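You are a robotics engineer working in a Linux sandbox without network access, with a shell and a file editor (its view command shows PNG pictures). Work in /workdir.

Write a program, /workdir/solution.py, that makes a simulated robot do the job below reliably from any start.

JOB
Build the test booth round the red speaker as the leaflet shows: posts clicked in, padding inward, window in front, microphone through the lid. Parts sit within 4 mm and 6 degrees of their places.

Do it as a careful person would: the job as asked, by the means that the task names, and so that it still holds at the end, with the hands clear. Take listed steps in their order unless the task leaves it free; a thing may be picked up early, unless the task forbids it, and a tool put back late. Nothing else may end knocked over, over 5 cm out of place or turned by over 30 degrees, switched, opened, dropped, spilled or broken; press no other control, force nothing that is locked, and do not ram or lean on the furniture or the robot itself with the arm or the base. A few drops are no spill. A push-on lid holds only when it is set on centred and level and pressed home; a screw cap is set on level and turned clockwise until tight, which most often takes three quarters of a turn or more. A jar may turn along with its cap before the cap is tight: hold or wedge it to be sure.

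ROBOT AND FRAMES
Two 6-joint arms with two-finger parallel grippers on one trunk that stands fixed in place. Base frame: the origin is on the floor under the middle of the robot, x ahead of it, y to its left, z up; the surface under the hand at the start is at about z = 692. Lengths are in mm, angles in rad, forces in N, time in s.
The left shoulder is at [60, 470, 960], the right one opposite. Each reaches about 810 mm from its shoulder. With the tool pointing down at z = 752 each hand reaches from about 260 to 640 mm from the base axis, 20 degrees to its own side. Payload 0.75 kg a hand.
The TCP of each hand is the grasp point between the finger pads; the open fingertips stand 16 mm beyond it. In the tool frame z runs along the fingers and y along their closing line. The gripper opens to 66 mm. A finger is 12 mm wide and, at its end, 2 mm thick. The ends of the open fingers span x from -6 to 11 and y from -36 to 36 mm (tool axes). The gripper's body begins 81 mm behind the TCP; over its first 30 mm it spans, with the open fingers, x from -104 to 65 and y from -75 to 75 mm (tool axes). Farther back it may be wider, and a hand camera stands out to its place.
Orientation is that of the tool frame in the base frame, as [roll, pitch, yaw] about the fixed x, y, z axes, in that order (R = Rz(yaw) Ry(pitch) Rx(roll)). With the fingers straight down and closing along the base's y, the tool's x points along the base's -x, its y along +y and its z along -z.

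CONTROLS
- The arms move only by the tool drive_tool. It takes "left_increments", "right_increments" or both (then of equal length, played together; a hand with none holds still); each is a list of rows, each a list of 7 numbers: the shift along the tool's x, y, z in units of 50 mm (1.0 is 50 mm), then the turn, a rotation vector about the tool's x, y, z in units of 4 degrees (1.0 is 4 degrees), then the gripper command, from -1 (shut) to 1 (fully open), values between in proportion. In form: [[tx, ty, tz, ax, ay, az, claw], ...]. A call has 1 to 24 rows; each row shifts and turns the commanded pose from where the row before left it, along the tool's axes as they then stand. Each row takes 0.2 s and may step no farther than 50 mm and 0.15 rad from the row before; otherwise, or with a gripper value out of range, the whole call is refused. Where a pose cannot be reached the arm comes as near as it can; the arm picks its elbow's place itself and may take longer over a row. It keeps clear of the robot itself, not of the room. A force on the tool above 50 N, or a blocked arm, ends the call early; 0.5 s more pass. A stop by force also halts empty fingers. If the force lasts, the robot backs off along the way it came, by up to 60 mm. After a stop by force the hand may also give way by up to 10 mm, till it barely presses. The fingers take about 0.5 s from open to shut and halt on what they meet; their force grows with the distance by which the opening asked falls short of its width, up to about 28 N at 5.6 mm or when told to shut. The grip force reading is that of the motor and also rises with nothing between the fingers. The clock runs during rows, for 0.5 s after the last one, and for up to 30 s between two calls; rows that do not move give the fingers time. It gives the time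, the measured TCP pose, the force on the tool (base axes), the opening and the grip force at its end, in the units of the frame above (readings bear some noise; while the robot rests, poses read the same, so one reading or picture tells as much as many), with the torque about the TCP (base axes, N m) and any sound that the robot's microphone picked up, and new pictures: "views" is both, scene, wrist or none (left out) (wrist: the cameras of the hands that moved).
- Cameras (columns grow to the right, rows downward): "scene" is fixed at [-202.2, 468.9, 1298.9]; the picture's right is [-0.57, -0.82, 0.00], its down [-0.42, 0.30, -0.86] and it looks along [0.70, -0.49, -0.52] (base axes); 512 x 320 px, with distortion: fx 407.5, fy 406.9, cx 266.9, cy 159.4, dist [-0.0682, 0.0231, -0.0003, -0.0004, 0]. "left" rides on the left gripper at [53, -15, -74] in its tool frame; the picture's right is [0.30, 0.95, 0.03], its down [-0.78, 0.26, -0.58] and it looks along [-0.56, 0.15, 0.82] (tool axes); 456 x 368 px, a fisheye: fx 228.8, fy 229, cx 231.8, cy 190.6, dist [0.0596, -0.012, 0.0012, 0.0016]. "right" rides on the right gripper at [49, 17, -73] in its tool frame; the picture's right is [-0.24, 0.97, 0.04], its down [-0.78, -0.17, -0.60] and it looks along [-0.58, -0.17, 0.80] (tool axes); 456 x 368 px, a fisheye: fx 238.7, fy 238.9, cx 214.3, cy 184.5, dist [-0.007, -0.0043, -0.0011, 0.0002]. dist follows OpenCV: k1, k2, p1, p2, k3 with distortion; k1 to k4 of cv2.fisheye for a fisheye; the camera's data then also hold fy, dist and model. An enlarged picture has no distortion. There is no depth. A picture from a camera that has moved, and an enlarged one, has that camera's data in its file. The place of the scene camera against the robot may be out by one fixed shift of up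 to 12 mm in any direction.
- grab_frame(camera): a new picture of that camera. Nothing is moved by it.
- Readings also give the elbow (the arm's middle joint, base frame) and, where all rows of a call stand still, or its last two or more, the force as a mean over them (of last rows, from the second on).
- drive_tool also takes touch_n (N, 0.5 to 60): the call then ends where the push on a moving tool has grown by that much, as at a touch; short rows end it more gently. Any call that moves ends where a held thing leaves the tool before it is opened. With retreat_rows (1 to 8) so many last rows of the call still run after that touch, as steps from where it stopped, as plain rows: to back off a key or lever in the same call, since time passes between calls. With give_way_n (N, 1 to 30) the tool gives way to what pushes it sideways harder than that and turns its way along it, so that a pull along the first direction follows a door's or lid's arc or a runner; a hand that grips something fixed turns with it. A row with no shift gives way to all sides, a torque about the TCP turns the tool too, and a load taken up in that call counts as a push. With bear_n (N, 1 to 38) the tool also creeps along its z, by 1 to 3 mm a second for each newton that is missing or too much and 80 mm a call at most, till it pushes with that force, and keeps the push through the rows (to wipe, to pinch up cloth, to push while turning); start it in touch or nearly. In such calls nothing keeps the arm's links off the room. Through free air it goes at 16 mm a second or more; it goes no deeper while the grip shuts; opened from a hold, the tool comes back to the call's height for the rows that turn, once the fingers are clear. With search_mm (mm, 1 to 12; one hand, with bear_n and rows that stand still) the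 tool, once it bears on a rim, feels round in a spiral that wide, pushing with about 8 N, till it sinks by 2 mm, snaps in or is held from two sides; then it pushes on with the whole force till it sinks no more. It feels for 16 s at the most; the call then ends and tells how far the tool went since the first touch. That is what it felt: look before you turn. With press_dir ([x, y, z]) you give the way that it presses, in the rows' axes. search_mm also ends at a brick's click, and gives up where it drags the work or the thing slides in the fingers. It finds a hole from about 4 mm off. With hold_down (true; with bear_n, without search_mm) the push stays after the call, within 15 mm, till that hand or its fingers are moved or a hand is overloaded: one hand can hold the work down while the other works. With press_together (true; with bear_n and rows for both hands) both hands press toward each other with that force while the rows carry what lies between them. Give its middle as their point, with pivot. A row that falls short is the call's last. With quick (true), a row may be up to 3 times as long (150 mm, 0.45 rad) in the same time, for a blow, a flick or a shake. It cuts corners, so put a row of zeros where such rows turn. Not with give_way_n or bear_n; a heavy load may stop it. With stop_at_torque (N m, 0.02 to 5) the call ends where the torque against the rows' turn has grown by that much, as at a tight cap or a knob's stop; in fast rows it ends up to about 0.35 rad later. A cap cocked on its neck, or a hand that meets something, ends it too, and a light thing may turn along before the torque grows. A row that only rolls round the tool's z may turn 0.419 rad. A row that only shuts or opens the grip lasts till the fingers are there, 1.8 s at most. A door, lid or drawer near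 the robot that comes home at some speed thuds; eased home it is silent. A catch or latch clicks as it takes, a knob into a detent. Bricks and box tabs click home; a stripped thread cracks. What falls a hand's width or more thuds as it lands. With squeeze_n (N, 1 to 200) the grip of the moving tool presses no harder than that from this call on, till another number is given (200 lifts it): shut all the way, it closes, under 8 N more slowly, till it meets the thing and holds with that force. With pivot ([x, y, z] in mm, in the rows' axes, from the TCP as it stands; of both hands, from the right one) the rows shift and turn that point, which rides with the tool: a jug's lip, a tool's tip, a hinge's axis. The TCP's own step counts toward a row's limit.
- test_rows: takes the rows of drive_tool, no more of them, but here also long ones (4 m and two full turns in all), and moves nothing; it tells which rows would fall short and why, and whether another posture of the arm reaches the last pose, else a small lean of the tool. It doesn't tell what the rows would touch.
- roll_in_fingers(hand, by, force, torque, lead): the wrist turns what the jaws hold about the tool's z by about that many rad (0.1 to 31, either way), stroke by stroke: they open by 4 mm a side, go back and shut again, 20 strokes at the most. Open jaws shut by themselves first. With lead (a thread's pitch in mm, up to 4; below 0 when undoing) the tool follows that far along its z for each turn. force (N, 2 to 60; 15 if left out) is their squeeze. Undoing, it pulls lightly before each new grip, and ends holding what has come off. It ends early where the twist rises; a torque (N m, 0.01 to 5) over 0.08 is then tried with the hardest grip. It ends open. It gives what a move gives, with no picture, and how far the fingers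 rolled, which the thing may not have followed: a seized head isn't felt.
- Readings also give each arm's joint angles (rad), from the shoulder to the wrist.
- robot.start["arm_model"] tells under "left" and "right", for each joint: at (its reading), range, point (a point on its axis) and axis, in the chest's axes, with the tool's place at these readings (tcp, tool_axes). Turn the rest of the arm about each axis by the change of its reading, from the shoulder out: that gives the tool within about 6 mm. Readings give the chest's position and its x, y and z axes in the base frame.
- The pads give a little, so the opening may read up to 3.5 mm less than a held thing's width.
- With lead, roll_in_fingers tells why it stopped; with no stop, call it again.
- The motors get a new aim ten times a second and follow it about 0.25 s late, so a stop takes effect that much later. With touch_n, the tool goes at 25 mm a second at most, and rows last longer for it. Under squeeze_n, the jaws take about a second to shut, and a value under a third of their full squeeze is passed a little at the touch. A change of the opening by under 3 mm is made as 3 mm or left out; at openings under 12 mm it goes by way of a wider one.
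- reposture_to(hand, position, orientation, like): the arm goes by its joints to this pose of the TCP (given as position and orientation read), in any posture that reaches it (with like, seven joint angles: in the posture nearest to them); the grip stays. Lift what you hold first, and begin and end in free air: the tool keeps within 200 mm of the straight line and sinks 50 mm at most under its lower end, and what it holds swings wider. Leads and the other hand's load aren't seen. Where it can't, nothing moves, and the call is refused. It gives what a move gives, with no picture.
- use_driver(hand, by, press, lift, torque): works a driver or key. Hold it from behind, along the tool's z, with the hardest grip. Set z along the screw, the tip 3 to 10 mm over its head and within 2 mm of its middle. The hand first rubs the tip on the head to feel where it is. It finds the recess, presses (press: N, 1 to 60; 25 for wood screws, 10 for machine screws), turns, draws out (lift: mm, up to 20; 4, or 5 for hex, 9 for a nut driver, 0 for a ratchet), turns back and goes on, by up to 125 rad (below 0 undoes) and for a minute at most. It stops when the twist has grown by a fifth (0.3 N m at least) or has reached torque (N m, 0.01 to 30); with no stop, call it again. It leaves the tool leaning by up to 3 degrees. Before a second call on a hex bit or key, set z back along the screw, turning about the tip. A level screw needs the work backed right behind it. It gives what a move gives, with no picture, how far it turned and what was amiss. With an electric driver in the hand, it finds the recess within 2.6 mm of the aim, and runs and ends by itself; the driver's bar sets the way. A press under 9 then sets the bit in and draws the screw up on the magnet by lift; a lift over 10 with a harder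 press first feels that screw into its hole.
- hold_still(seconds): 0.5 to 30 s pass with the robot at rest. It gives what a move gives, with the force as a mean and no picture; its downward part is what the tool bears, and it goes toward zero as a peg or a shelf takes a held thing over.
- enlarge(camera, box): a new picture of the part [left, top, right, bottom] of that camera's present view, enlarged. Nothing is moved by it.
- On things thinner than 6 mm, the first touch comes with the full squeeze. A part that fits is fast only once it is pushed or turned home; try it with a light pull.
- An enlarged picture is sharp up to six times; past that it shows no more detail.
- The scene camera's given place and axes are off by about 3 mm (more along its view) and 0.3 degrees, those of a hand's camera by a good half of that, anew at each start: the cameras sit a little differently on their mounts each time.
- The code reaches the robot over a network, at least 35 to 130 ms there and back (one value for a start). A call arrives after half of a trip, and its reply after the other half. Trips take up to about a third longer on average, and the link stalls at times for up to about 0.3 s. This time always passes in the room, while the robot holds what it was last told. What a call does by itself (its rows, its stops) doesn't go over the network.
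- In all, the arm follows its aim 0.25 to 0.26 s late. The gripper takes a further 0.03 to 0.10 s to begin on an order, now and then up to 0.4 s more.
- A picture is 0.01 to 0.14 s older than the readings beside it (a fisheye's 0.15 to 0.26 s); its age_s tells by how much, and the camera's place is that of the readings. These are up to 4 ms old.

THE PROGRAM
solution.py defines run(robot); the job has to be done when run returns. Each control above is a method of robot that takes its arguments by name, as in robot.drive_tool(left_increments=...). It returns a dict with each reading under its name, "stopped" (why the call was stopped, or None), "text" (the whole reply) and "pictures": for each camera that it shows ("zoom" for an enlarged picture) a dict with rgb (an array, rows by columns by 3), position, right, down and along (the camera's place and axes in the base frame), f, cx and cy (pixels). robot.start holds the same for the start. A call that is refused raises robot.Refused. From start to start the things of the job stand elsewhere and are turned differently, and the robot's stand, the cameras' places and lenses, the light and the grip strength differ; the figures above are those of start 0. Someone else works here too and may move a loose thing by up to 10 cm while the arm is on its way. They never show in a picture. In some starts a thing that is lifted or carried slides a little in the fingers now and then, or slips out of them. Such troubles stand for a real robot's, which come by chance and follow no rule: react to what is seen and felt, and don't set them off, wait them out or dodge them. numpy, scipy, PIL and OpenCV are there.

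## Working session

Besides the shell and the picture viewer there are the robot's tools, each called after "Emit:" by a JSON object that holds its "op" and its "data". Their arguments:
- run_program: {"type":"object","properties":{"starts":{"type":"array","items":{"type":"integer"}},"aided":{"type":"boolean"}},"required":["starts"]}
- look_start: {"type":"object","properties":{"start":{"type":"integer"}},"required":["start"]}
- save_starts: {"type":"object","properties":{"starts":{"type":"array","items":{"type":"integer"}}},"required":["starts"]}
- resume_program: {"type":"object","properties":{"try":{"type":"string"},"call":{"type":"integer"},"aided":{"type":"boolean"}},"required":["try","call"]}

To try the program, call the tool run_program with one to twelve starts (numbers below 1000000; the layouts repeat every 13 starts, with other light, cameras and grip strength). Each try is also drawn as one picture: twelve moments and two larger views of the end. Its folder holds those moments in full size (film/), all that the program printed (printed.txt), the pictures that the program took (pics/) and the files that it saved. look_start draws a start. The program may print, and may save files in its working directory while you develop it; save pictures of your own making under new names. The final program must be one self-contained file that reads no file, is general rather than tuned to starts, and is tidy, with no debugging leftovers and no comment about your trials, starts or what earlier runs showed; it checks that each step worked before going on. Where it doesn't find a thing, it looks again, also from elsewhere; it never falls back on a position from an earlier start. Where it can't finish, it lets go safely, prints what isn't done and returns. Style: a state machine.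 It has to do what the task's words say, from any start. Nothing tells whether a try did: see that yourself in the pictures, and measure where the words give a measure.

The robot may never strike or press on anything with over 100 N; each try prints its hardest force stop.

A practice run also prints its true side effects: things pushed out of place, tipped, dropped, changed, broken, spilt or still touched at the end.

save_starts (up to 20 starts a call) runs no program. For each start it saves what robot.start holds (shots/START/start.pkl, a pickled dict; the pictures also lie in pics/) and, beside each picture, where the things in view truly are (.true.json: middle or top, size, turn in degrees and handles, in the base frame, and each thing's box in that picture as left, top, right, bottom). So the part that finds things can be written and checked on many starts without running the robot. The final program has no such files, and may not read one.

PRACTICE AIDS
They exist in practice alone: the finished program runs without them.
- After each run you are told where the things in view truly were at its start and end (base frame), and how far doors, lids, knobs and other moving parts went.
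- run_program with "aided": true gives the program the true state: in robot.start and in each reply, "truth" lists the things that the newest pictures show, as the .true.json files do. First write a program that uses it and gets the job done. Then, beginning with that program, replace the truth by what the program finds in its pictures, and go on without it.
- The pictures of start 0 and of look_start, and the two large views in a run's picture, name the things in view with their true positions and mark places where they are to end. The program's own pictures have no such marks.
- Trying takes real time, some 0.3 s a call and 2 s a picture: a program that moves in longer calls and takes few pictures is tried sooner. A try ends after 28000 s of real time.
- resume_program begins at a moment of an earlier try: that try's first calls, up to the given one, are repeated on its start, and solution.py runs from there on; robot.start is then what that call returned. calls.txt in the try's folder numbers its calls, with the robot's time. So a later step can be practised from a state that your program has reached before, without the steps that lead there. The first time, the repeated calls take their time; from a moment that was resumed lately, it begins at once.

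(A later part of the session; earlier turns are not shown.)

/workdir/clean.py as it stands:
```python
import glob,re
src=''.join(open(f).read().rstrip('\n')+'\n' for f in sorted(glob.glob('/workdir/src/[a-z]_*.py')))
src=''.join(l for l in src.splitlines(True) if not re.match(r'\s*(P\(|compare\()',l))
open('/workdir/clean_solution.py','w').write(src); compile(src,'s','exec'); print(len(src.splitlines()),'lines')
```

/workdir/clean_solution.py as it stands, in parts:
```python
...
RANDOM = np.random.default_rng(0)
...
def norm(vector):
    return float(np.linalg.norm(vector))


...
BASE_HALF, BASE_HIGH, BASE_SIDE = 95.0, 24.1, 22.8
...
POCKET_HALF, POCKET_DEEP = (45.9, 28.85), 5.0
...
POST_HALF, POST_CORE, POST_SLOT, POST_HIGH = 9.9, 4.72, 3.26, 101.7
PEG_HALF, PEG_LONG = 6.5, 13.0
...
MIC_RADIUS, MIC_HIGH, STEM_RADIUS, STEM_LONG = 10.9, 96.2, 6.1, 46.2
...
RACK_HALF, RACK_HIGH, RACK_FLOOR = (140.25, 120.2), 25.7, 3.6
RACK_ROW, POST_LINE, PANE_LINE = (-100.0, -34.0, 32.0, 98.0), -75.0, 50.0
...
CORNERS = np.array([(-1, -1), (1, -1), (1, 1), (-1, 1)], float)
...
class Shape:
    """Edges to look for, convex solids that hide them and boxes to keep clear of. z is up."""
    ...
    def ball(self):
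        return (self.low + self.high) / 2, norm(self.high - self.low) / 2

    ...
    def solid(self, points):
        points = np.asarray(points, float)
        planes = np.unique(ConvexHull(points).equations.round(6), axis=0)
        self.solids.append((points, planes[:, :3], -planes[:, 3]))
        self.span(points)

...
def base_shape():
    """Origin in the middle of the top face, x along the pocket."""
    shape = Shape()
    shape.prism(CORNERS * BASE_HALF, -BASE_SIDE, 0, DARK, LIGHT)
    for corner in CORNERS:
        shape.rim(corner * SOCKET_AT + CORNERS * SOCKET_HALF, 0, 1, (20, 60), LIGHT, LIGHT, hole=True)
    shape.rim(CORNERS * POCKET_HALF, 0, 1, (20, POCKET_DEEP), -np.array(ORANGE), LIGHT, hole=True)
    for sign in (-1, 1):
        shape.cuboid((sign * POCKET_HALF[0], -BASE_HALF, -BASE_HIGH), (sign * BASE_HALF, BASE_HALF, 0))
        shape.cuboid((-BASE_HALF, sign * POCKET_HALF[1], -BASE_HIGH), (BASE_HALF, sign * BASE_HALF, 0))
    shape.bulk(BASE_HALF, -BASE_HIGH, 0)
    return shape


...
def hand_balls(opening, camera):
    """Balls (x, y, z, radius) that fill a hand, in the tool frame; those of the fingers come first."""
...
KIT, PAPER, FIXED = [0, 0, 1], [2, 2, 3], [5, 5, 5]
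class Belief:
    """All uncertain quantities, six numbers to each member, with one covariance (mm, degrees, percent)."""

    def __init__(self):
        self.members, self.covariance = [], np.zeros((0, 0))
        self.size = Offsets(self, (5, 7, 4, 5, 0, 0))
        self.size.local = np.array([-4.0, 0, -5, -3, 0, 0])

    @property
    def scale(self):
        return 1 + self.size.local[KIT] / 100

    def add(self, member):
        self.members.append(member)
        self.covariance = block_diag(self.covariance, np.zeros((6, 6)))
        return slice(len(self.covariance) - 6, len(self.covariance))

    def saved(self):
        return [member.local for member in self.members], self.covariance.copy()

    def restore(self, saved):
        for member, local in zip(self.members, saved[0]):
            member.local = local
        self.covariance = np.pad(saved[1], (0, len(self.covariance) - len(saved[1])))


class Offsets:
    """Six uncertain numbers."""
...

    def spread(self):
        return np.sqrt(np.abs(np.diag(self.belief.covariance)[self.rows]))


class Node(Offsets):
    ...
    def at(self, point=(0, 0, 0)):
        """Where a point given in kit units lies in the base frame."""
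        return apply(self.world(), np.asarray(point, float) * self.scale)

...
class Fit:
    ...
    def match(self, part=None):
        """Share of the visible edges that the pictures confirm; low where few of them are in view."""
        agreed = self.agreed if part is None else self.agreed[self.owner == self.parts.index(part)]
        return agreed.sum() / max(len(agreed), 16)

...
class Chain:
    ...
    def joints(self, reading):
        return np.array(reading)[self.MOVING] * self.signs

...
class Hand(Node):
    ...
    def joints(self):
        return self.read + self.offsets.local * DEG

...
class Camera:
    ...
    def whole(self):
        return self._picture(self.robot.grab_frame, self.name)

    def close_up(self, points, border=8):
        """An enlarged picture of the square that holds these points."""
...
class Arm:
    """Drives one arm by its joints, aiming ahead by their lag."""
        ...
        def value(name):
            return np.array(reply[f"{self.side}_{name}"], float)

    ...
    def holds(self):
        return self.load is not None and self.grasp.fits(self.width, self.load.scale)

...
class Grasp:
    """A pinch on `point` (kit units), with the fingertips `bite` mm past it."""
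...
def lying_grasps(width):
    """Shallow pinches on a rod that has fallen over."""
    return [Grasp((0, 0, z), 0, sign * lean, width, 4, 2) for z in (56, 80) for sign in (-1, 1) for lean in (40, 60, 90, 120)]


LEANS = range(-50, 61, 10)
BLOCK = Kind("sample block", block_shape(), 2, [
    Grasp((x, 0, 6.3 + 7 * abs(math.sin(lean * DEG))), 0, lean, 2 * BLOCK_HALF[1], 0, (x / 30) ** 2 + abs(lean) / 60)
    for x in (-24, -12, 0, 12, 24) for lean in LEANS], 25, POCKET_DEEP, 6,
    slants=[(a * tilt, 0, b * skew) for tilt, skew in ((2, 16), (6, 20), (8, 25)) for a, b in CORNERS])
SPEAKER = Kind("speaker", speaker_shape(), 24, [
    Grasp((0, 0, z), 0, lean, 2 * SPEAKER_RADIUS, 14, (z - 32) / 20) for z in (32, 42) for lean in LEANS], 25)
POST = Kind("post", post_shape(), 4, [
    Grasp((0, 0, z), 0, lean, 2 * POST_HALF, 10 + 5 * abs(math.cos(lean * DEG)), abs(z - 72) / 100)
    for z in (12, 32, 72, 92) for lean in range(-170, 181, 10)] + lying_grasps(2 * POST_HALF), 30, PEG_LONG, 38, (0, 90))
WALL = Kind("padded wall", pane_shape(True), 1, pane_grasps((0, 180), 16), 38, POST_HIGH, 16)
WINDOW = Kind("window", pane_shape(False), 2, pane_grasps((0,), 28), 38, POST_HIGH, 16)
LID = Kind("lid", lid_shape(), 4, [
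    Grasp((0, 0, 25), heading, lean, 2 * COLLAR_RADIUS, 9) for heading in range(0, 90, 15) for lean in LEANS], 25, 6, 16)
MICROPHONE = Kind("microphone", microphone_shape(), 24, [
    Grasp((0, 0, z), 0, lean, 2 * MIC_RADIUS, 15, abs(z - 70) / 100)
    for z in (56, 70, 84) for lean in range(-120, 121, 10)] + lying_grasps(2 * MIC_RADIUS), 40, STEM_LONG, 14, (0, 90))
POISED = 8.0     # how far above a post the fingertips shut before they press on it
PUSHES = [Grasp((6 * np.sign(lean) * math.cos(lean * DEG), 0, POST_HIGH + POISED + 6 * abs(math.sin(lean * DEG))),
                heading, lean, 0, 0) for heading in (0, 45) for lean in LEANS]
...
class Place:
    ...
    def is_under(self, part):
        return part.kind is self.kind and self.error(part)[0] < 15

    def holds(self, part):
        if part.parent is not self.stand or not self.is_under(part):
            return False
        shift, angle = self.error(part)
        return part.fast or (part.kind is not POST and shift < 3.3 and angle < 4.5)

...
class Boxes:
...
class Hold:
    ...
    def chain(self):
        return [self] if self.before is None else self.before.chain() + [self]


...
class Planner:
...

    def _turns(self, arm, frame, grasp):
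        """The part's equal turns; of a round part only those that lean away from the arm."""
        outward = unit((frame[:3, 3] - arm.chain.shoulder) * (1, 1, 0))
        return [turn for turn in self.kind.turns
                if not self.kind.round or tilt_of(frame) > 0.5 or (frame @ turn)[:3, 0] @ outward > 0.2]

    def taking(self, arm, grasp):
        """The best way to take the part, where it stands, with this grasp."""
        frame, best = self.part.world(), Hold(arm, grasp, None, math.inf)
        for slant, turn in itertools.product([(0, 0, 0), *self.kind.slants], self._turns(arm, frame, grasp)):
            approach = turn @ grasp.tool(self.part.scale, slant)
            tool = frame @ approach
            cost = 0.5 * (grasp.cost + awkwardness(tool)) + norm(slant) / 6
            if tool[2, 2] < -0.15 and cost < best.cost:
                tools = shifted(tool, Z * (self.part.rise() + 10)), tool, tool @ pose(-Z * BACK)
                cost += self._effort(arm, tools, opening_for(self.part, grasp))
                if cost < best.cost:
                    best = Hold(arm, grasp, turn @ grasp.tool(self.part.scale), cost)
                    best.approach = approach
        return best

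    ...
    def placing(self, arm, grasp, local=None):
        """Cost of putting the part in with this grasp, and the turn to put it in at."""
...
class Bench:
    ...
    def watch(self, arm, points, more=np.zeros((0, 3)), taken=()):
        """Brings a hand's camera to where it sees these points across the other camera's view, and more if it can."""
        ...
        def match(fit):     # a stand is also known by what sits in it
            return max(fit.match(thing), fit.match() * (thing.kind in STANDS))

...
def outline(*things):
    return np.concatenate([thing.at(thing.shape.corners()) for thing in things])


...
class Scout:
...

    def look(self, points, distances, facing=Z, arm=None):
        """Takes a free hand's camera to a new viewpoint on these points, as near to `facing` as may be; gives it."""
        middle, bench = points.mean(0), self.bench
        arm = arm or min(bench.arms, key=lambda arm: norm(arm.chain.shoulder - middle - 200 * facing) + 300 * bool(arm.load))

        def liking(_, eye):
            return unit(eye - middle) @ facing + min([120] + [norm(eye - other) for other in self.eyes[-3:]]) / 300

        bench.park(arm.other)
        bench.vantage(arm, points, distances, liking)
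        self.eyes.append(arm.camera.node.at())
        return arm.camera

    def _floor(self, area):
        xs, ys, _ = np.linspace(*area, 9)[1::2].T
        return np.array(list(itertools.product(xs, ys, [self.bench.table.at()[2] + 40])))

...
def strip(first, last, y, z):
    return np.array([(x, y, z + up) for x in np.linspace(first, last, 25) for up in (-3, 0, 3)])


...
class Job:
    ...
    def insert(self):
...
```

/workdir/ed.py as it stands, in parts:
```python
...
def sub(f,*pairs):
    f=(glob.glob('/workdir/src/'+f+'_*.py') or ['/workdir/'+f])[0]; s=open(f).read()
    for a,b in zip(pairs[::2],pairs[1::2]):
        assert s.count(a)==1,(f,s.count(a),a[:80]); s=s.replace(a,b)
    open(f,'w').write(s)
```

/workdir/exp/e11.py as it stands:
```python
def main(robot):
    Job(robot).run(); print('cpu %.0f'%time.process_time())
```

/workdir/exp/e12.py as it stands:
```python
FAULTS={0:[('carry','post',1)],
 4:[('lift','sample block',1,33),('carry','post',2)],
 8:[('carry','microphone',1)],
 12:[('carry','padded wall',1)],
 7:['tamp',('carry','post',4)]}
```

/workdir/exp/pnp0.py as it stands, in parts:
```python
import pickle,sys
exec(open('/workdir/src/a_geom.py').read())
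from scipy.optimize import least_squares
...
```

```bash
cd /workdir && sed -n 2060,2476p clean_solution.py
```

```text
def strip(first, last, y, z):
    return np.array([(x, y, z + up) for x in np.linspace(first, last, 25) for up in (-3, 0, 3)])


def edge_points(*things):
    return np.concatenate([thing.at(np.array(thing.shape.edges)[:, :3]) for thing in things])


# ---------------------------------------------------------------- handling the parts

class Fingers:
    """Takes parts from where they stand or from the other hand, and lets them go."""

    PULL = 24.0     # the hardest pull on a stand, in N

    def __init__(self, bench):
        self.bench = bench
        self.sought = None     # the part that last had to be looked for; it may just show poorly from here

    def _see(self, part, arm, doubts, need):
        if not self.bench.sight(part, [arm], doubts, need - 0.17 * (part is self.sought)):
            self.sought = part
            raise Setback(f"the {part.kind.name} is not where it was", part)

    def _close_in(self, part, hold):
        """Brings the open fingers to the part; gives by how much they stand beside their goal."""
        arm, bench = hold.arm, self.bench

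        def goal(back=0.0):
            return part.world() @ hold.approach @ pose(-Z * back)

        arm.grip(opening_for(part, hold.grasp))
        bench.reach(arm, goal(BACK))
        self._see(part, arm, (1, 4), 0.62)
        arm.glide(goal(BACK - 8))
        arm.glide(goal(hold.grasp.bite + 16))
        self._see(part, arm, (0.3, 2), 0.55)
        arm.glide(goal(), 9)
        for _ in range(2):
            if stride_between(arm.hand.world(), goal(), 60) > 1.4:
                arm.step(goal())
        if stride_between(arm.hand.world(), goal(), 60) > 5:
            raise Setback(f"the fingers do not get round the {part.kind.name}", part)
        return (inv(arm.hand.world()) @ goal())[:3, 3] * (1, 0, 1)

    def grasp(self, part, hold):
        """Closes the fingers on the part; gives its pose in the hand."""
        arm, aside = hold.arm, self._close_in(part, hold)
        arm.grip(0)
        if not hold.grasp.fits(arm.width, part.scale):
            raise Setback(f"the fingers missed the {part.kind.name}", part)
        return pose(aside) @ inv(hold.tool)

    def let_go(self, arm, wider=9.0):
        arm.load, arm.clicked = None, False
        arm.grip(arm.width + wider)
        arm.glide(arm.hand.world() @ pose(-Z * BACK))

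    def take(self, part, hold):
        arm, stand, rise = hold.arm, part.parent, part.rise()
        askew = stride_between(hold.tool, hold.approach, 10)
        part.put(arm.hand, self.grasp(part, hold), np.add((1, 0.4, 1, 0.5, 1.5, 0.5), askew), about=hold.tool)
        arm.load, arm.grasp, arm.clicked = part, hold.grasp, False
        if arm.other.load is part:
            self.let_go(arm.other, 25)
        else:
            arm.glide(shifted(arm.hand.world(), Z * (rise + 8)), 12, free=False)
            self.bench.loosen(stand, 1)
        if not arm.holds():
            raise Setback(f"the {part.kind.name} slipped")
        if not self.bench.sight(part, [arm], (0.3, 2, 5)):
            raise Setback(f"the {part.kind.name} does not show in the hand")

    def tamp(self, post, hold):
        """Presses on a post's top with the shut fingertips until it clicks."""
        arm = hold.arm
        self._close_in(post, hold)
        arm.grip(0)
        arm.clicked, touching = False, shifted(post.world() @ hold.tool, -Z * POISED)
        try:
            arm.glide(touching, 4, free=False)
            for force in range(14, 47, 8):
                if not arm.clicked and norm((arm.hand.world() - touching)[:3, 3]) < 6:
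                    arm.press(touching, (force - 5, force - 2.5, force))
        finally:
            post.fast = arm.clicked
        arm.relax()
        arm.glide(shifted(touching, Z * 30))

    def drag(self, part, hold, motions):
        """Slides a stand over the table by a part that sits in it."""
        arm, stand = hold.arm, part.parent
        self.grasp(part, hold)
        start = arm.hand.world()
        try:
            arm.haul([motion @ start for motion in motions], self.PULL)
            arm.relax()
        finally:
            done = min([np.eye(4), *motions], key=lambda motion: norm((motion @ start - arm.hand.world())[:3, 3]))
            stand.local = stand.local @ inv(stand.world()) @ done @ stand.world()
            self.bench.loosen(stand, 4)
        self.let_go(arm)


class Insertion:
    """Lines a held part up over its place, feels it in, slides it down and presses it home."""

    # Where a part that does not go in is tried next, in mm from the middle of its place.
    NUDGES = [(0, 0)] * 3 + [*circle(0.7, 5), (0, 0), *circle(1.4, 6)]

    def __init__(self, bench, arm, place, turn, force):
        self.bench, self.arm, self.part, self.place, self.turn, self.force = bench, arm, arm.load, place, turn, force
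        self.travel, self.nudge = self.part.kind.travel * self.part.scale[2], (0, 0)
        self.feet = self.part.shape.corners()[::2] * (1, 1, 0) * self.part.scale

    def _goal(self, height):
        return self.place.world() @ pose((*self.nudge, height)) @ self.turn @ inv(self.part.local)

    def _heights(self):
        return apply(inv(self.place.world()) @ self.part.world(), self.feet)[:, 2]

    def _arrive(self):
        """Stops as high as the arm allows, since the part may have sunk in the fingers; the other hand comes to watch."""
        arm, bench = self.arm, self.bench
        tools = [self._goal(self.travel + HOVER + more) for more in (16, 8, 0)]
        bench.reach(arm, next((tool for tool in tools if arm.room(arm.joints_for(tool)) > 0.04), tools[-1]))
        mouth = apply(self.place.world() @ self.turn, self.feet + Z * (self.travel + 3))
        taken = self._goal(self.travel / 2), self._goal(-10), self._goal(0) @ pose(-Z * BACK)
        bench.watch(arm.other, mouth, np.concatenate([outline(self.place.stand)[1::2], outline(self.part)]), taken)

    def _look(self):
        if not self.arm.holds():
            raise Setback(f"the {self.part.kind.name} slipped")
        if not self.bench.review(self.part, self.place.stand, self.bench.arms):
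            raise Setback(f"the {self.part.kind.name} does not show in the hand")

    def _line_up(self):
        """Comes down in short steps, so that every joint trails its aim the way it is expected to."""
        for _ in range(3):
            for above in (11, 7.5, 4):
                self.arm.glide(self._goal(self.travel + above))
            if norm((self.arm.hand.world() - self._goal(0))[:2, 3]) < 1.2:
                break

    def _enter(self):
        for height in sorted({max(self.travel - below, -1) for below in (3.5, 7)}, reverse=True):
            self.arm.step(self._goal(height), free=False)
        self._look()
        return self._heights().max() < max(self.travel - 2.5, 2.6)

    def _slide(self):
        """Goes down as far as light pushes take it; tells whether the part is well in."""
        while self._heights().mean() > 3 and not self.arm.clicked:
            before = self._heights().mean()
            self.arm.step(self._goal(max(before - 14, -1)), free=False)
            for force in (3, 7):
                if self._heights().mean() > max(before - 2, 3):
                    self.arm.press(self._goal(self._heights().mean()), (force - 2, force))
            if self._heights().mean() > before - 2:
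                break
        return self._heights().mean() < max(3.5, 0.5 * self.travel)

    def _press(self):
        """Pushes harder and harder until it clicks, slides in the fingers or has had enough; tells whether it is down."""
        arm = self.arm
        for force in np.arange(6, self.force + 1, 8):
            if not arm.clicked and self._heights().mean() > -4:
                arm.press(self._goal(self._heights().mean()), (force - 5, force - 2.5, force))
        if not self.travel:
            return norm((self.part.world() - self.place.world())[:2, 3]) < 1.7
        self.bench.loosen(self.part, 0, min(self._heights().mean(), 0))
        arm.relax()
        if self.travel > 30 or arm.clicked:
            return self._heights().max() < 7     # deep in its guides, a part hardly shows and settles by its weight
        self._look()
        return self._heights().max() < (2.5 if self.force else 4)

    def run(self):
        """A part with a shallow place is left on it after a few tries, as it lies safely there."""
        arm, part, place, shallow = self.arm, self.part, self.place, self.travel < 8
        self._arrive()
        for self.nudge in self.NUDGES[:4 if shallow else None]:
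            self._look()
            self._line_up()
            if (self._enter() and self._slide() and self._press()) or arm.clicked:
                part.fast = part.kind is POST and arm.clicked
                return place.receive(part)
            arm.glide(self._goal(self.travel + HOVER), 25, free=False)
        if not shallow:
            raise Setback(f"the {part.kind.name} does not go in")
        self.nudge = 0, 0
        self._line_up()
        self._enter()
        part.put(place.stand, place.local @ inv(place.world()) @ part.world(), SEAT_PLAY, place.seat)


# ---------------------------------------------------------------- the job

class Job:
    """The state machine: each state is a method that does one step, checks it and gives the next state."""

    PATIENCE = 7     # setbacks in a row before the job is given up

    def __init__(self, robot):
        self.bench = Bench(robot)
        self.arms, self.scout, self.fingers = self.bench.arms, Scout(self.bench), Fingers(self.bench)
        self.base = self.plan = self.shifting = self.unclicked = None
        self.parts, self.places, self.lost = [], [], []
        self.setbacks = self.most_placed = 0

    def run(self):
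        state = self.survey
        while state is not None:
            try:
                state = state()
            except Exception as setback:     # whatever goes wrong, the hands have to be freed
                print(f"Setback: {setback}")
                self.setbacks += 1
                if getattr(setback, "lost", None) not in self.lost + [None]:
                    self.lost.append(setback.lost)
                state = self.recover if self.setbacks < self.PATIENCE + 3 else self.finish

    def survey(self):
        for arm in self.arms:
            arm.relax()
        self.bench.park(*self.arms)
        self.base = self.scout.survey()
        found = [thing for thing in self.bench.things if isinstance(thing, Part)]
        for part in found:
            part.origin = Place(part.kind, part.parent, part.seat, part.local)
        self.parts = [part for part in found if part.kind.grasps]
        self.places = booth_places(self.base)
        return self.choose

    def _open_places(self):
        return [place for place in self.places if not any(place.holds(part) for part in self.parts)]

    def _loose(self, kind):
        return [part for part in self.parts if part.kind is kind and not any(place.holds(part) for place in self.places)]

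    def _planner(self, part, place=None):
        return Planner(self.arms, self.bench.things, part, place)

    def _plans(self, places):
        """Plans that share the loose parts of one kind out over these places."""
        parts = self._loose(places[0].kind)
        plans = [[self._planner(part, place).plan() for place in places] for part in parts]
        pairs = linear_sum_assignment([[min(plan.cost, 30) for plan in row] for row in plans])
        plans = [plans[i][j] for i, j in zip(*pairs)]
        empty = [place for place in places if place.kind is POST and not any(place.is_under(part) for part in parts)]
        return [plan.or_by_way_of(empty) for plan in plans
                if not any(plan.place.is_under(part) for part in parts if part is not plan.part)]

    def _needed_shift(self, places):
        """A pull on the rack or the base, if a part or a place of the coming step is hard to reach without it."""
        kinds = (WALL, WINDOW) if places[0].kind is WALL else (places[0].kind,)
        rack = next(stand for stand in self.bench.stands() if stand.kind is RACK)
        takings = [self._planner(part) for kind in kinds for part in self._loose(kind) if part.parent is rack]
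        placings = [self._planner(self._loose(place.kind)[0], place) for place in places if place.kind in kinds]
        for arguments in ((self.base, placings, Planner.easiest_placing), (rack, takings, Planner.easiest_taking)):
            shift = Shift(*arguments)
            if shift.hold is not None:
                return shift
        return None

    def choose(self):
        """Picks the next part in the leaflet's order."""
        places = self._open_places()
        if len(self.places) - len(places) > self.most_placed:
            self.setbacks, self.most_placed = 0, len(self.places) - len(places)
        if not places:
            return self.inspect
        if self.setbacks >= self.PATIENCE:
            return self.finish
        if self.unclicked:
            return self.tamp
        self.shifting = self._needed_shift(places) if self.setbacks < self.PATIENCE - 2 else None
        if self.shifting:
            return self.shift
        kind = places[0].kind
        plans = finite(self._plans([place for place in places if place.kind is kind]))
        if not plans:
            raise Setback(f"there is no way to bring the {kind.name} to its place", self._loose(kind)[0])
        self.plan = max(plans, key=lambda plan: plan.cost - plan.holds[-1].cost - plan.holds[0].cost)
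        return self.take

    def shift(self):
        """Draws the rack or the base a little nearer."""
        shift = self.shifting
        self.setbacks += 1
        self.bench.park(shift.hold.arm.other)
        self.fingers.drag(shift.handle, shift.hold, shift.motions)
        self.scout.find_again(shift.stand)
        return self.choose

    def take(self):
        self.bench.park(self.plan.holds[0].arm.other)
        self.fingers.take(self.plan.part, self.plan.holds[0])
        return self.carry

    def carry(self):
        """Decides how the part goes on from the hold it is in; once the job is given up, it goes back."""
        part = self.plan.part
        for place in [self.plan.place] * (self.setbacks < self.PATIENCE) + [part.origin]:
            plan = self.plan.anew(place).plan()
            if plan.holds:
                plan.stopover, self.plan = self.plan.stopover, plan
                return self.insert if len(plan.holds) == 1 else self.hand_over
        raise Setback(f"there is no way on with the {part.kind.name} as it is held")

    def hand_over(self):
        part, hold = self.plan.part, self.plan.holds[1]
        self.bench.park(hold.arm)
        self.bench.reach(hold.arm.other, hold.meeting @ inv(part.local))
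        self.fingers.take(part, hold)
        return self.carry

    def insert(self):
        part, place, hold = self.plan.part, self.plan.place, self.plan.holds[0]
        turn = self.plan.placing(hold.arm, hold.grasp, hold.tool)[1]
        force = 0 if self.plan.stopover or place is part.origin else part.kind.press
        self.bench.park(hold.arm.other)
        Insertion(self.bench, hold.arm, place, turn, force).run()
        self.fingers.let_go(hold.arm)
        return self.check

    def check(self):
        """Sees whether the part sits in its place now that the fingers are off it; in doubt, also from elsewhere."""
        part, place = self.plan.part, self.plan.place
        expected, sits = part.local, place.is_under if part.kind is POST else place.holds
        if place not in self.places:
            raise Setback(f"the {part.kind.name} was put back")
        for attempt in range(3):
            arms = [self.scout.look(outline(part, place.stand), (240, 340), unit(Z - X)).arm] if attempt else self.arms
            shows = self.bench.review(part, place.stand, arms)
            if shows and sits(part):
                part.fast |= part.kind is not POST
                self.unclicked = None if part.fast or self.plan.stopover else part
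                return self.choose
            part.put(place.stand, expected, SEAT_PLAY, place.seat)
        raise Setback(f"the {part.kind.name} is not in its place", part)

    def tamp(self):
        """Presses a post home from above that has not clicked while it was held."""
        post, self.unclicked = self.unclicked, None
        hold = min(self._planner(post).takings(PUSHES), key=cost_of, default=None)
        if hold is not None:
            self.bench.park(hold.arm.other)
            self.fingers.tamp(post, hold)
        if not post.fast:
            raise Setback("the post has not clicked")
        return self.choose

    def inspect(self):
        """A last look at the whole booth, with the hands clear of it."""
        self.bench.park(*self.arms)
        self.scout.find_again(self.base)
        return self.choose if self._open_places() else self.finish

    def recover(self):
        """Frees the hands, finds out what they hold and looks for what has gone astray."""
        bench = self.bench
        for arm in self.arms:
            arm.relax()
            arm.grip(arm.opening)
            if arm.load is not None and arm.clicked and self.plan.place.is_under(arm.load):
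                arm.load.fast = arm.load.kind is POST
                self.plan.place.receive(arm.load)
            if arm.load is not None and not arm.holds():
                if arm.load.parent is arm.hand:
                    self._note_dropped(arm.load)
                arm.load = None
            if arm.load is None or arm.load.parent is not arm.hand:
                arm.load = None
                arm.grip(max(arm.opening, arm.width + 12))
                bench.back_off(arm, -arm.hand.world()[:3, 2], BACK)
        holder = next((arm for arm in self.arms if arm.load is not None), None)
        for arm in self.arms:
            bench.back_off(arm, Z, 130)
        if not self.places:
            return self.survey
        while self.lost:
            if not isinstance(self.lost[-1].parent, Hand):
                self.scout.find_again(self.lost[-1])
            self.lost.pop()
        if holder is None:
            return self.choose
        self.scout.find_in_hand(holder)
        return self.carry

    def _note_dropped(self, part):
        """Expects a part that has left the fingers to be straight below, in a place if there is one."""
        spot = part.at()
        place = min(part.origin, self.plan.place, key=lambda place: norm((place.world()[:3, 3] - spot)[:2]))
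        if norm((place.world()[:3, 3] - spot)[:2]) < 25:
            part.put(place.stand, place.local, (2, 2, 2, 1.5, 1.5, 3), place.seat)
        else:
            self.bench.stand_at(part, spot * (1, 1, 0), about_z(yaw_of(part.world())))
            part.doubt((4, 4, 1, 1, 1, 5), afresh=True)
        self.lost.append(part)

    def finish(self):
        """Lets go, takes the hands clear and tells what is not done."""
        for arm in self.arms:
            try:
                if arm.load is not None:
                    self.bench.lower(arm)
                    self.fingers.let_go(arm, 20)
                self.bench.park(arm)
            except Exception as setback:
                print(f"The {arm.side} hand may not be clear: {setback}")
        missing = [place.kind.name for place in self._open_places()] if self.places else ["the whole booth"]
        print("Not done: " + ", ".join(missing) + "." if missing else "The booth is built.")


def run(robot):
    Job(robot).run()
```

```bash
cd /workdir && cat > unused.py <<'EOF'
import ast,collections,re
src=open('clean_solution.py').read()
t=ast.parse(src)
defs=collections.defaultdict(list); uses=collections.Counter()
for n in ast.walk(t):
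    if isinstance(n,(ast.FunctionDef,ast.ClassDef)): defs[n.name].append(n.lineno)
    elif isinstance(n,ast.Name):
        if isinstance(n.ctx,ast.Store): defs[n.id].append(n.lineno)
        else: uses[n.id]+=1
    elif isinstance(n,ast.Attribute):
        if isinstance(n.ctx,ast.Store): defs[n.attr].append(n.lineno)
        else: uses[n.attr]+=1
    elif isinstance(n,(ast.Import,ast.ImportFrom)):
        for a in n.names: defs[a.asname or a.name].append(n.lineno)
for k,v in defs.items():
    if not uses[k] and not k.startswith('__') and k!='_': print('unused',k,v)
# per-function unused args/locals
for f in ast.walk(t):
    if isinstance(f,ast.FunctionDef):
        loads={n.id for n in ast.walk(f) if isinstance(n,ast.Name) and isinstance(n.ctx,ast.Load)}
        stores={n.id for n in ast.walk(f) if isinstance(n,ast.Name) and isinstance(n.ctx,ast.Store)}|{a.arg for a in f.args.args}
        for s in stores-loads-{'_','self'}: print('local',f.name,f.lineno,s)
for i,l in enumerate(src.splitlines(),1):
    if len(l)>120: print(i,len(l),l)
for name in ('spread(', 'belief.scale', '.force'):
    print(name,[i for i,l in enumerate(src.splitlines(),1) if name in l])
EOF
python3 unused.py; grep -n "belief.scale\|\.spread()\|\.force" exp/lib*.py exp/e11.py exp/e12.py exp/flt.py dev.py replay.py src/*.py | cut -c1-170; cat ed.py
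```

```text
local _turns 1372 grasp
348 124         shape.solid([(side * x, sign * (opening / 2 + y), z) for z, x, thick in ((18, 7.5, 4), (-45, 31, 22), (-58, 36, 23))
361 121     balls = [(side * x, sign * (opening / 2 + y), z, r) for x, y, z, r in finger for side in (-1, 1) for sign in (-1, 1)]
660 121             states = np.concatenate([best, np.resize(best, scatter.shape) + RANDOM.normal(size=scatter.shape) * scatter])
964 135         trouble = reply["stopped"] or next((why for name, why in reply.items() if "out of reach" in name and "meet" in str(why)), None)
1116 126     return [Grasp((0, 0, z), 0, sign * lean, width, 4, 2) for z in (56, 80) for sign in (-1, 1) for lean in (40, 60, 90, 120)]
1128 121     for z in (12, 32, 72, 92) for lean in range(-170, 181, 10)] + lying_grasps(2 * POST_HALF), 30, PEG_LONG, 38, (0, 90))
1132 121     Grasp((0, 0, 25), heading, lean, 2 * COLLAR_RADIUS, 9) for heading in range(0, 90, 15) for lean in LEANS], 25, 6, 16)
1461 126         done = [(hold.cost + (self.placing(hold.arm, hold.grasp, hold.tool)[0] if held else ends[hold.arm, hold.grasp]), hold)
1507 126             self.others = Boxes([thing for thing in things if isinstance(thing, Part) and stand not in (thing, thing.parent)])
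1509 124                 if part.parent is stand and part.kind in (POST, WALL, WINDOW) and (part.fast or part.origin.is_under(part)):
1736 137         pictures += [arm.camera.close_up(outline(part), 20) for arm in arms if norm(arm.hand.at() - part.at(part.shape.ball()[0])) > 110]
1864 125         arm = arm or min(bench.arms, key=lambda arm: norm(arm.chain.shoulder - middle - 200 * facing) + 300 * bool(arm.load))
1879 126         """Looks from one viewpoint after another until each thing has shown twice in one place; gives those that have not."""
1897 134                     picture = picture or (camera.whole() if norm(area[1] - area[0]) > 500 else camera.close_up(self._floor(area), 40))
2028 124         panes = [Part(self.belief, WALL, rack, across, PANE_PLAY, (x, PANE_LINE, RACK_FLOOR - RACK_HIGH)) for x in RACK_ROW]
2050 135         ends = np.concatenate([strip(sign * (LABEL_HALF + 14), sign * (BASE_HALF - 5), BASE_HALF, -BASE_HIGH / 2) for sign in (-1, 1)])
2182 122         """Stops as high as the arm allows, since the part may have sunk in the fingers; the other hand comes to watch."""
2223 122         """Pushes harder and harder until it clicks, slides in the fingers or has had enough; tells whether it is down."""
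2298 121         return [part for part in self.parts if part.kind is kind and not any(place.holds(part) for place in self.places)]
spread( [423]
belief.scale []
.force [920, 2171, 2225, 2235]
exp/lib3.py:35:    print('survey',b.arms[0].robot.n,'cpu %.0f'%time.process_time(),len(b.things),d0.round(),(b.belief.scale-sc)[1:]*100,out)
src/g_arm.py:124:        self.force, before = value("force"), self.hand.read
src/g_arm.py:250:            P('   drag', (tool - self.hand.world())[:3, 3], lead / DEG, self.force)
src/m_hands.py:80:                    P('   tamp', force, (arm.hand.world() - touching)[:3, 3], arm.force, arm.clicked)
src/m_hands.py:108:        self.bench, self.arm, self.part, self.place, self.turn, self.force = bench, arm, arm.load, place, turn, force
src/m_hands.py:145:            P('   peck', self.nudge, round(height, 1), offs(self.part, self.place, self.turn), round(self.travel, 1), self.arm.force)
src/m_hands.py:154:            P('   down', offs(self.part, self.place, self.turn), self.arm.force)
src/m_hands.py:158:                    P('   push', offs(self.part, self.place, self.turn), self.arm.force)
src/m_hands.py:166:        for force in np.arange(6, self.force + 1, 8):
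src/m_hands.py:169:                P('   press', force, offs(self.part, self.place, self.turn), arm.force, arm.clicked)
src/m_hands.py:177:        return self._heights().max() < (2.5 if self.force else 4)
import glob
def sub(f,*pairs):
    f=(glob.glob('/workdir/src/'+f+'_*.py') or ['/workdir/'+f])[0]; s=open(f).read()
    for a,b in zip(pairs[::2],pairs[1::2]):
        assert s.count(a)==1,(f,s.count(a),a[:80]); s=s.replace(a,b)
    open(f,'w').write(s)
```

```bash
cd /workdir && cp -r src old/src_before_tidy && grep -n "\.look(" src/*.py | cut -c1-200 && cat > t1.py <<'EOF'
from ed import sub
s=open('src/a_geom.py').read()
if not s.startswith('"""'):
    open('src/a_geom.py','w').write('''"""Builds the test booth round the speaker: sample block, speaker, posts, padded walls, window, lid, microphone.

The hands' cameras find the parts by fitting edge models to their pictures. One belief, with one covariance, holds the
places of all things, the size of the kit and the errors of both arms, so that every picture improves all of them.
One hand puts a part in while the other hand's camera watches. `Job`, at the end, is the state machine.
"""

'''+s)
sub('d','''    @property
    def scale(self):
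        return 1 + self.size.local[KIT] / 100

''','','''
    def spread(self):
        return np.sqrt(np.abs(np.diag(self.belief.covariance)[self.rows]))
''','')
sub('c','''    shape = Shape()
    for sign in (-1, 1):
        shape.solid([(side * x, sign * (opening / 2 + y), z) for z, x, thick in ((18, 7.5, 4), (-45, 31, 22), (-58, 36, 23))
                     for side in (-1, 1) for y in (-1, thick)])
''','''    shape, finger = Shape(), ((18, 7.5, 4), (-45, 31, 22), (-58, 36, 23))
    for sign in (-1, 1):
        shape.solid([(side * x, sign * (opening / 2 + y), z)
                     for z, x, thick in finger for side in (-1, 1) for y in (-1, thick)])
''','''    balls = [(side * x, sign * (opening / 2 + y), z, r) for x, y, z, r in finger for side in (-1, 1) for sign in (-1, 1)]
''','''    balls = [(side * x, sign * (opening / 2 + y), z, r) for x, y, z, r in finger for side, sign in CORNERS]
''')
sub('e','''            states = np.concatenate([best, np.resize(best, scatter.shape) + RANDOM.normal(size=scatter.shape) * scatter])
''','''            offspring = np.resize(best, scatter.shape) + RANDOM.normal(size=scatter.shape) * scatter
            states = np.concatenate([best, offspring])
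''')
sub('g','''        trouble = reply["stopped"] or next((why for name, why in reply.items() if "out of reach" in name and "meet" in str(why)), None)
''','''        clashes = (why for name, why in reply.items() if "out of reach" in name and "meet" in str(why))
        trouble = reply["stopped"] or next(clashes, None)
''','''        self.force, before = value("force"), self.hand.read
        self.hand.read = self.chain.joints(value("joint angles"))
''','''        before, self.hand.read = self.hand.read, self.chain.joints(value("joint angles"))
''')
sub('h','''    return [Grasp((0, 0, z), 0, sign * lean, width, 4, 2) for z in (56, 80) for sign in (-1, 1) for lean in (40, 60, 90, 120)]
''','''    return [Grasp((0, 0, z), 0, sign * lean, width, 4, 2)
            for z in (56, 80) for sign in (-1, 1) for lean in (40, 60, 90, 120)]
''','''for lean in range(-170, 181, 10)] + lying_grasps(2 * POST_HALF), 30, PEG_LONG, 38, (0, 90))
''','''for lean in range(-170, 181, 10)] + lying_grasps(2 * POST_HALF),
    rise=30, travel=PEG_LONG, press=38, rests=(0, 90))
''','''for heading in range(0, 90, 15) for lean in LEANS], 25, 6, 16)
''','''for heading in range(0, 90, 15) for lean in LEANS],
    rise=25, travel=6, press=16)
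''','''for lean in LEANS], 25, POCKET_DEEP, 6,
''','''for lean in LEANS],
    rise=25, travel=POCKET_DEEP, press=6,
''','''for lean in LEANS], 25)
''','''for lean in LEANS],
    rise=25)
''','16), 38, POST_HIGH, 16)','16), rise=38, travel=POST_HIGH, press=16)','28), 38, POST_HIGH, 16)','28), rise=38, travel=POST_HIGH, press=16)',
''' + lying_grasps(2 * MIC_RADIUS), 40, STEM_LONG, 14, (0, 90))
''',''' + lying_grasps(2 * MIC_RADIUS),
    rise=40, travel=STEM_LONG, press=14, rests=(0, 90))
''')
sub('j','def _turns(self, arm, frame, grasp):','def _turns(self, arm, frame):','self._turns(arm, frame, grasp)','self._turns(arm, frame)',
'''        done = [(hold.cost + (self.placing(hold.arm, hold.grasp, hold.tool)[0] if held else ends[hold.arm, hold.grasp]), hold)
                for hold in holds]
''','''        done = ([(self.placing(held.arm, held.grasp, held.tool)[0], held)] if held
                else [(hold.cost + ends[hold.arm, hold.grasp], hold) for hold in holds])
''','''            self.others = Boxes([thing for thing in things if isinstance(thing, Part) and stand not in (thing, thing.parent)])
            for part in things:
                if part.parent is stand and part.kind in (POST, WALL, WINDOW) and (part.fast or part.origin.is_under(part)):
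''','''            parts = [thing for thing in things if isinstance(thing, Part)]
            self.others = Boxes([part for part in parts if stand not in (part, part.parent)])
            for part in (part for part in parts if part.parent is stand):
                if part.kind in (POST, WALL, WINDOW) and (part.fast or part.origin.is_under(part)):
''')
sub('k','''        pictures += [arm.camera.close_up(outline(part), 20) for arm in arms if norm(arm.hand.at() - part.at(part.shape.ball()[0])) > 110]
''','''        middle = part.at(part.shape.ball()[0])
        pictures += [arm.camera.close_up(outline(part), 20) for arm in arms if norm(arm.hand.at() - middle) > 110]
''')
sub('l','def look(self, points, distances, facing=Z, arm=None):','def look(self, points, distances, facing=Z):',
'arm = arm or min(bench.arms','arm = min(bench.arms',
'"""Looks from one viewpoint after another until each thing has shown twice in one place; gives those that have not."""',
'"""Looks from new viewpoints until each thing has shown twice in one place; gives those that have not."""',
'''                    picture = picture or (camera.whole() if norm(area[1] - area[0]) > 500 else camera.close_up(self._floor(area), 40))
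''','''                    large = norm(area[1] - area[0]) > 500
                    picture = picture or (camera.whole() if large else camera.close_up(self._floor(area), 40))
''','''(x, PANE_LINE, RACK_FLOOR - RACK_HIGH)) for x in RACK_ROW]
''','''(x, PANE_LINE, RACK_FLOOR - RACK_HIGH))
                 for x in RACK_ROW]
''','''BASE_HALF, -BASE_HIGH / 2) for sign in (-1, 1)])
''','''BASE_HALF, -BASE_HIGH / 2)
                               for sign in (-1, 1)])
''')
sub('m','"""Stops as high as the arm allows, since the part may have sunk in the fingers; the other hand comes to watch."""',
'"""Stops high up, since the part may have sunk in the fingers; the other hand comes to watch."""',
'"""Pushes harder and harder until it clicks, slides in the fingers or has had enough; tells whether it is down."""',
'"""Pushes ever harder until it clicks, slides in the fingers or has had enough; tells whether it is down."""')
sub('n','''        return [part for part in self.parts if part.kind is kind and not any(place.holds(part) for place in self.places)]
''','''        return [part for part in self.parts
                if part.kind is kind and not any(place.holds(part) for place in self.places)]
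''')
EOF
python3 t1.py && python3 clean.py && python3 unused.py; head -30 exp/lib1.py | cut -c1-200; grep -n "^# -----" -B2 clean_solution.py | head -60
```

```text
src/l_seek.py:141:            camera = self.look(points, np.clip(wide, 240, 340) * np.array((1, 1.4)), unit(Z - 0.4 * X))
src/l_seek.py:221:            camera = self.look(self._floor(area), (400, 500))
src/l_seek.py:248:            camera = self.look(np.concatenate(points), (240, 380), unit(normal + 1.2 * Z))
src/l_seek.py:267:            picture = self.look(outline(*panes)[1::2], (220, 320)).close_up(outline(*panes), 15)
src/n_job.py:146:            arms = [self.scout.look(outline(part, place.stand), (240, 340), unit(Z - X)).arm] if attempt else self.arms
2489 lines
spread( []
belief.scale []
.force [2183, 2237, 2247]
import pickle, time, traceback
np.set_printoptions(precision=2,suppress=True,linewidth=170)
class Log:
    def __init__(s,robot):
        s.r=robot; s.start=robot.start; s.Refused=robot.Refused; s.f=open('log.pkl','wb'); s.truth={}; s.put(('start',{},s.pack(robot.start))); s.n=0
    def put(s,x): pickle.dump(x,s.f); s.f.flush()
    def pack(s,r):
        r=dict(r); r['pictures']={c:dict(p,rgb=cv2.imencode('.png',p['rgb'])[1]) for c,p in r.get('pictures',{}).items()}
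        if 'truth' in r: s.last_truth=r['truth']
        return r
    def __getattr__(s,n):
        f=getattr(s.r,n)
        def g(**k):
            try: r=f(**k)
            except s.Refused as e: s.note('refused',(n,k,str(e))); P('REFUSED',n,s.n,str(e)[:200]); raise
            s.n+=1; s.put((n,k,s.pack(r)))
            if r.get('heard') or r.get('stopped'): P('  call',s.n,'heard',r.get('heard'),'stopped',r.get('stopped'))
            return r
        return g
    def note(s,name,v): s.put(('note',name,v))
def things(T,name): return [t for t in T if t['name']==name]
def run(robot):
    try: main(Log(robot))
    except Exception as e: P(traceback.format_exc()); print('EXC',repr(e))
26-
27-
28:# ---------------------------------------------------------------- geometry
--
95-    return rot(Z * heading) @ rot(-Y * lean) @ np.diag([-1.0, 1.0, -1.0])
96-
97:# ---------------------------------------------------------------- pictures
--
142-    return cv2.remap(image, np.asarray(pixels, np.float32), None, cv2.INTER_LINEAR, borderMode=border)
143-
144:# ---------------------------------------------------------------- shapes of the parts
--
375-
376-
377:# ---------------------------------------------------------------- what is known of the scene
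--
480-
481-
482:# ---------------------------------------------------------------- fitting shapes to pictures
--
724-    return (rise * span[near]).sum(1) / rise.sum(1), score[rows[:, 0], best]
725-
726:# ---------------------------------------------------------------- the arm's chain of joints
--
798-
799-
800:# ---------------------------------------------------------------- arms and cameras
--
1060-
1061-
1062:# ---------------------------------------------------------------- parts, their grasps and their places
--
1209-
1210-
1211:# ---------------------------------------------------------------- free space
--
1331-
1332-
1333:# ---------------------------------------------------------------- choosing arms and grasps
--
1565-
1566-
1567:# ---------------------------------------------------------------- the robot at its bench
--
1758-
1759-
1760:# ---------------------------------------------------------------- finding things
--
2078-
2079-
2080:# ---------------------------------------------------------------- handling the parts
--
2266-
2267-
2268:# ---------------------------------------------------------------- the job
```

```bash
cd /workdir && cat > clean.py <<'EOF'
import glob,re
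src='\n\n\n'.join(open(f).read().strip('\n') for f in sorted(glob.glob('/workdir/src/[a-z]_*.py')))+'\n'
src=''.join(l for l in src.splitlines(True) if not re.match(r'\s*(P\(|compare\()',l))
open('/workdir/clean_solution.py','w').write(src); compile(src,'s','exec'); print(len(src.splitlines()),'lines')
EOF
cat >> exp/lib1.py <<'EOF'
_note=Arm.note
def _note2(self,reply):
    self.force=np.array(reply[self.side+'_force'],float); _note(self,reply)
Arm.note=_note2
Belief.scale=property(lambda s:1+s.size.local[KIT]/100)
Offsets.spread=lambda s:np.sqrt(np.abs(np.diag(s.belief.covariance)[s.rows]))
EOF
python3 clean.py && cp clean_solution.py solution.py && grep -n "P(\|compare\|offs(" solution.py | head; python3 - <<'EOF'
import sys; sys.path.insert(0,'/workdir')
import solution as s, numpy as np
b=s.hand_balls(30,np.array([50,0,-74.]))
print(b.shape,b[:8],s.POST.rise,s.POST.travel,s.POST.press,s.POST.rests,s.BLOCK.slants[:2],s.MICROPHONE.rests,s.LID.travel,s.WALL.press)
EOF
```

```text
2492 lines
(46, 4) [[ -4.5 -17.   15.    3. ]
 [  4.5 -17.   15.    3. ]
 [  4.5  17.   15.    3. ]
 [ -4.5  17.   15.    3. ]
 [ -6.  -18.    6.    4.5]
 [  6.  -18.    6.    4.5]
 [  6.   18.    6.    4.5]
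 [ -6.   18.    6.    4.5]] 30 13.0 38 (0, 90) [(np.float64(-2.0), 0, np.float64(-16.0)), (np.float64(2.0), 0, np.float64(-16.0))] (0, 90) 6 16
```

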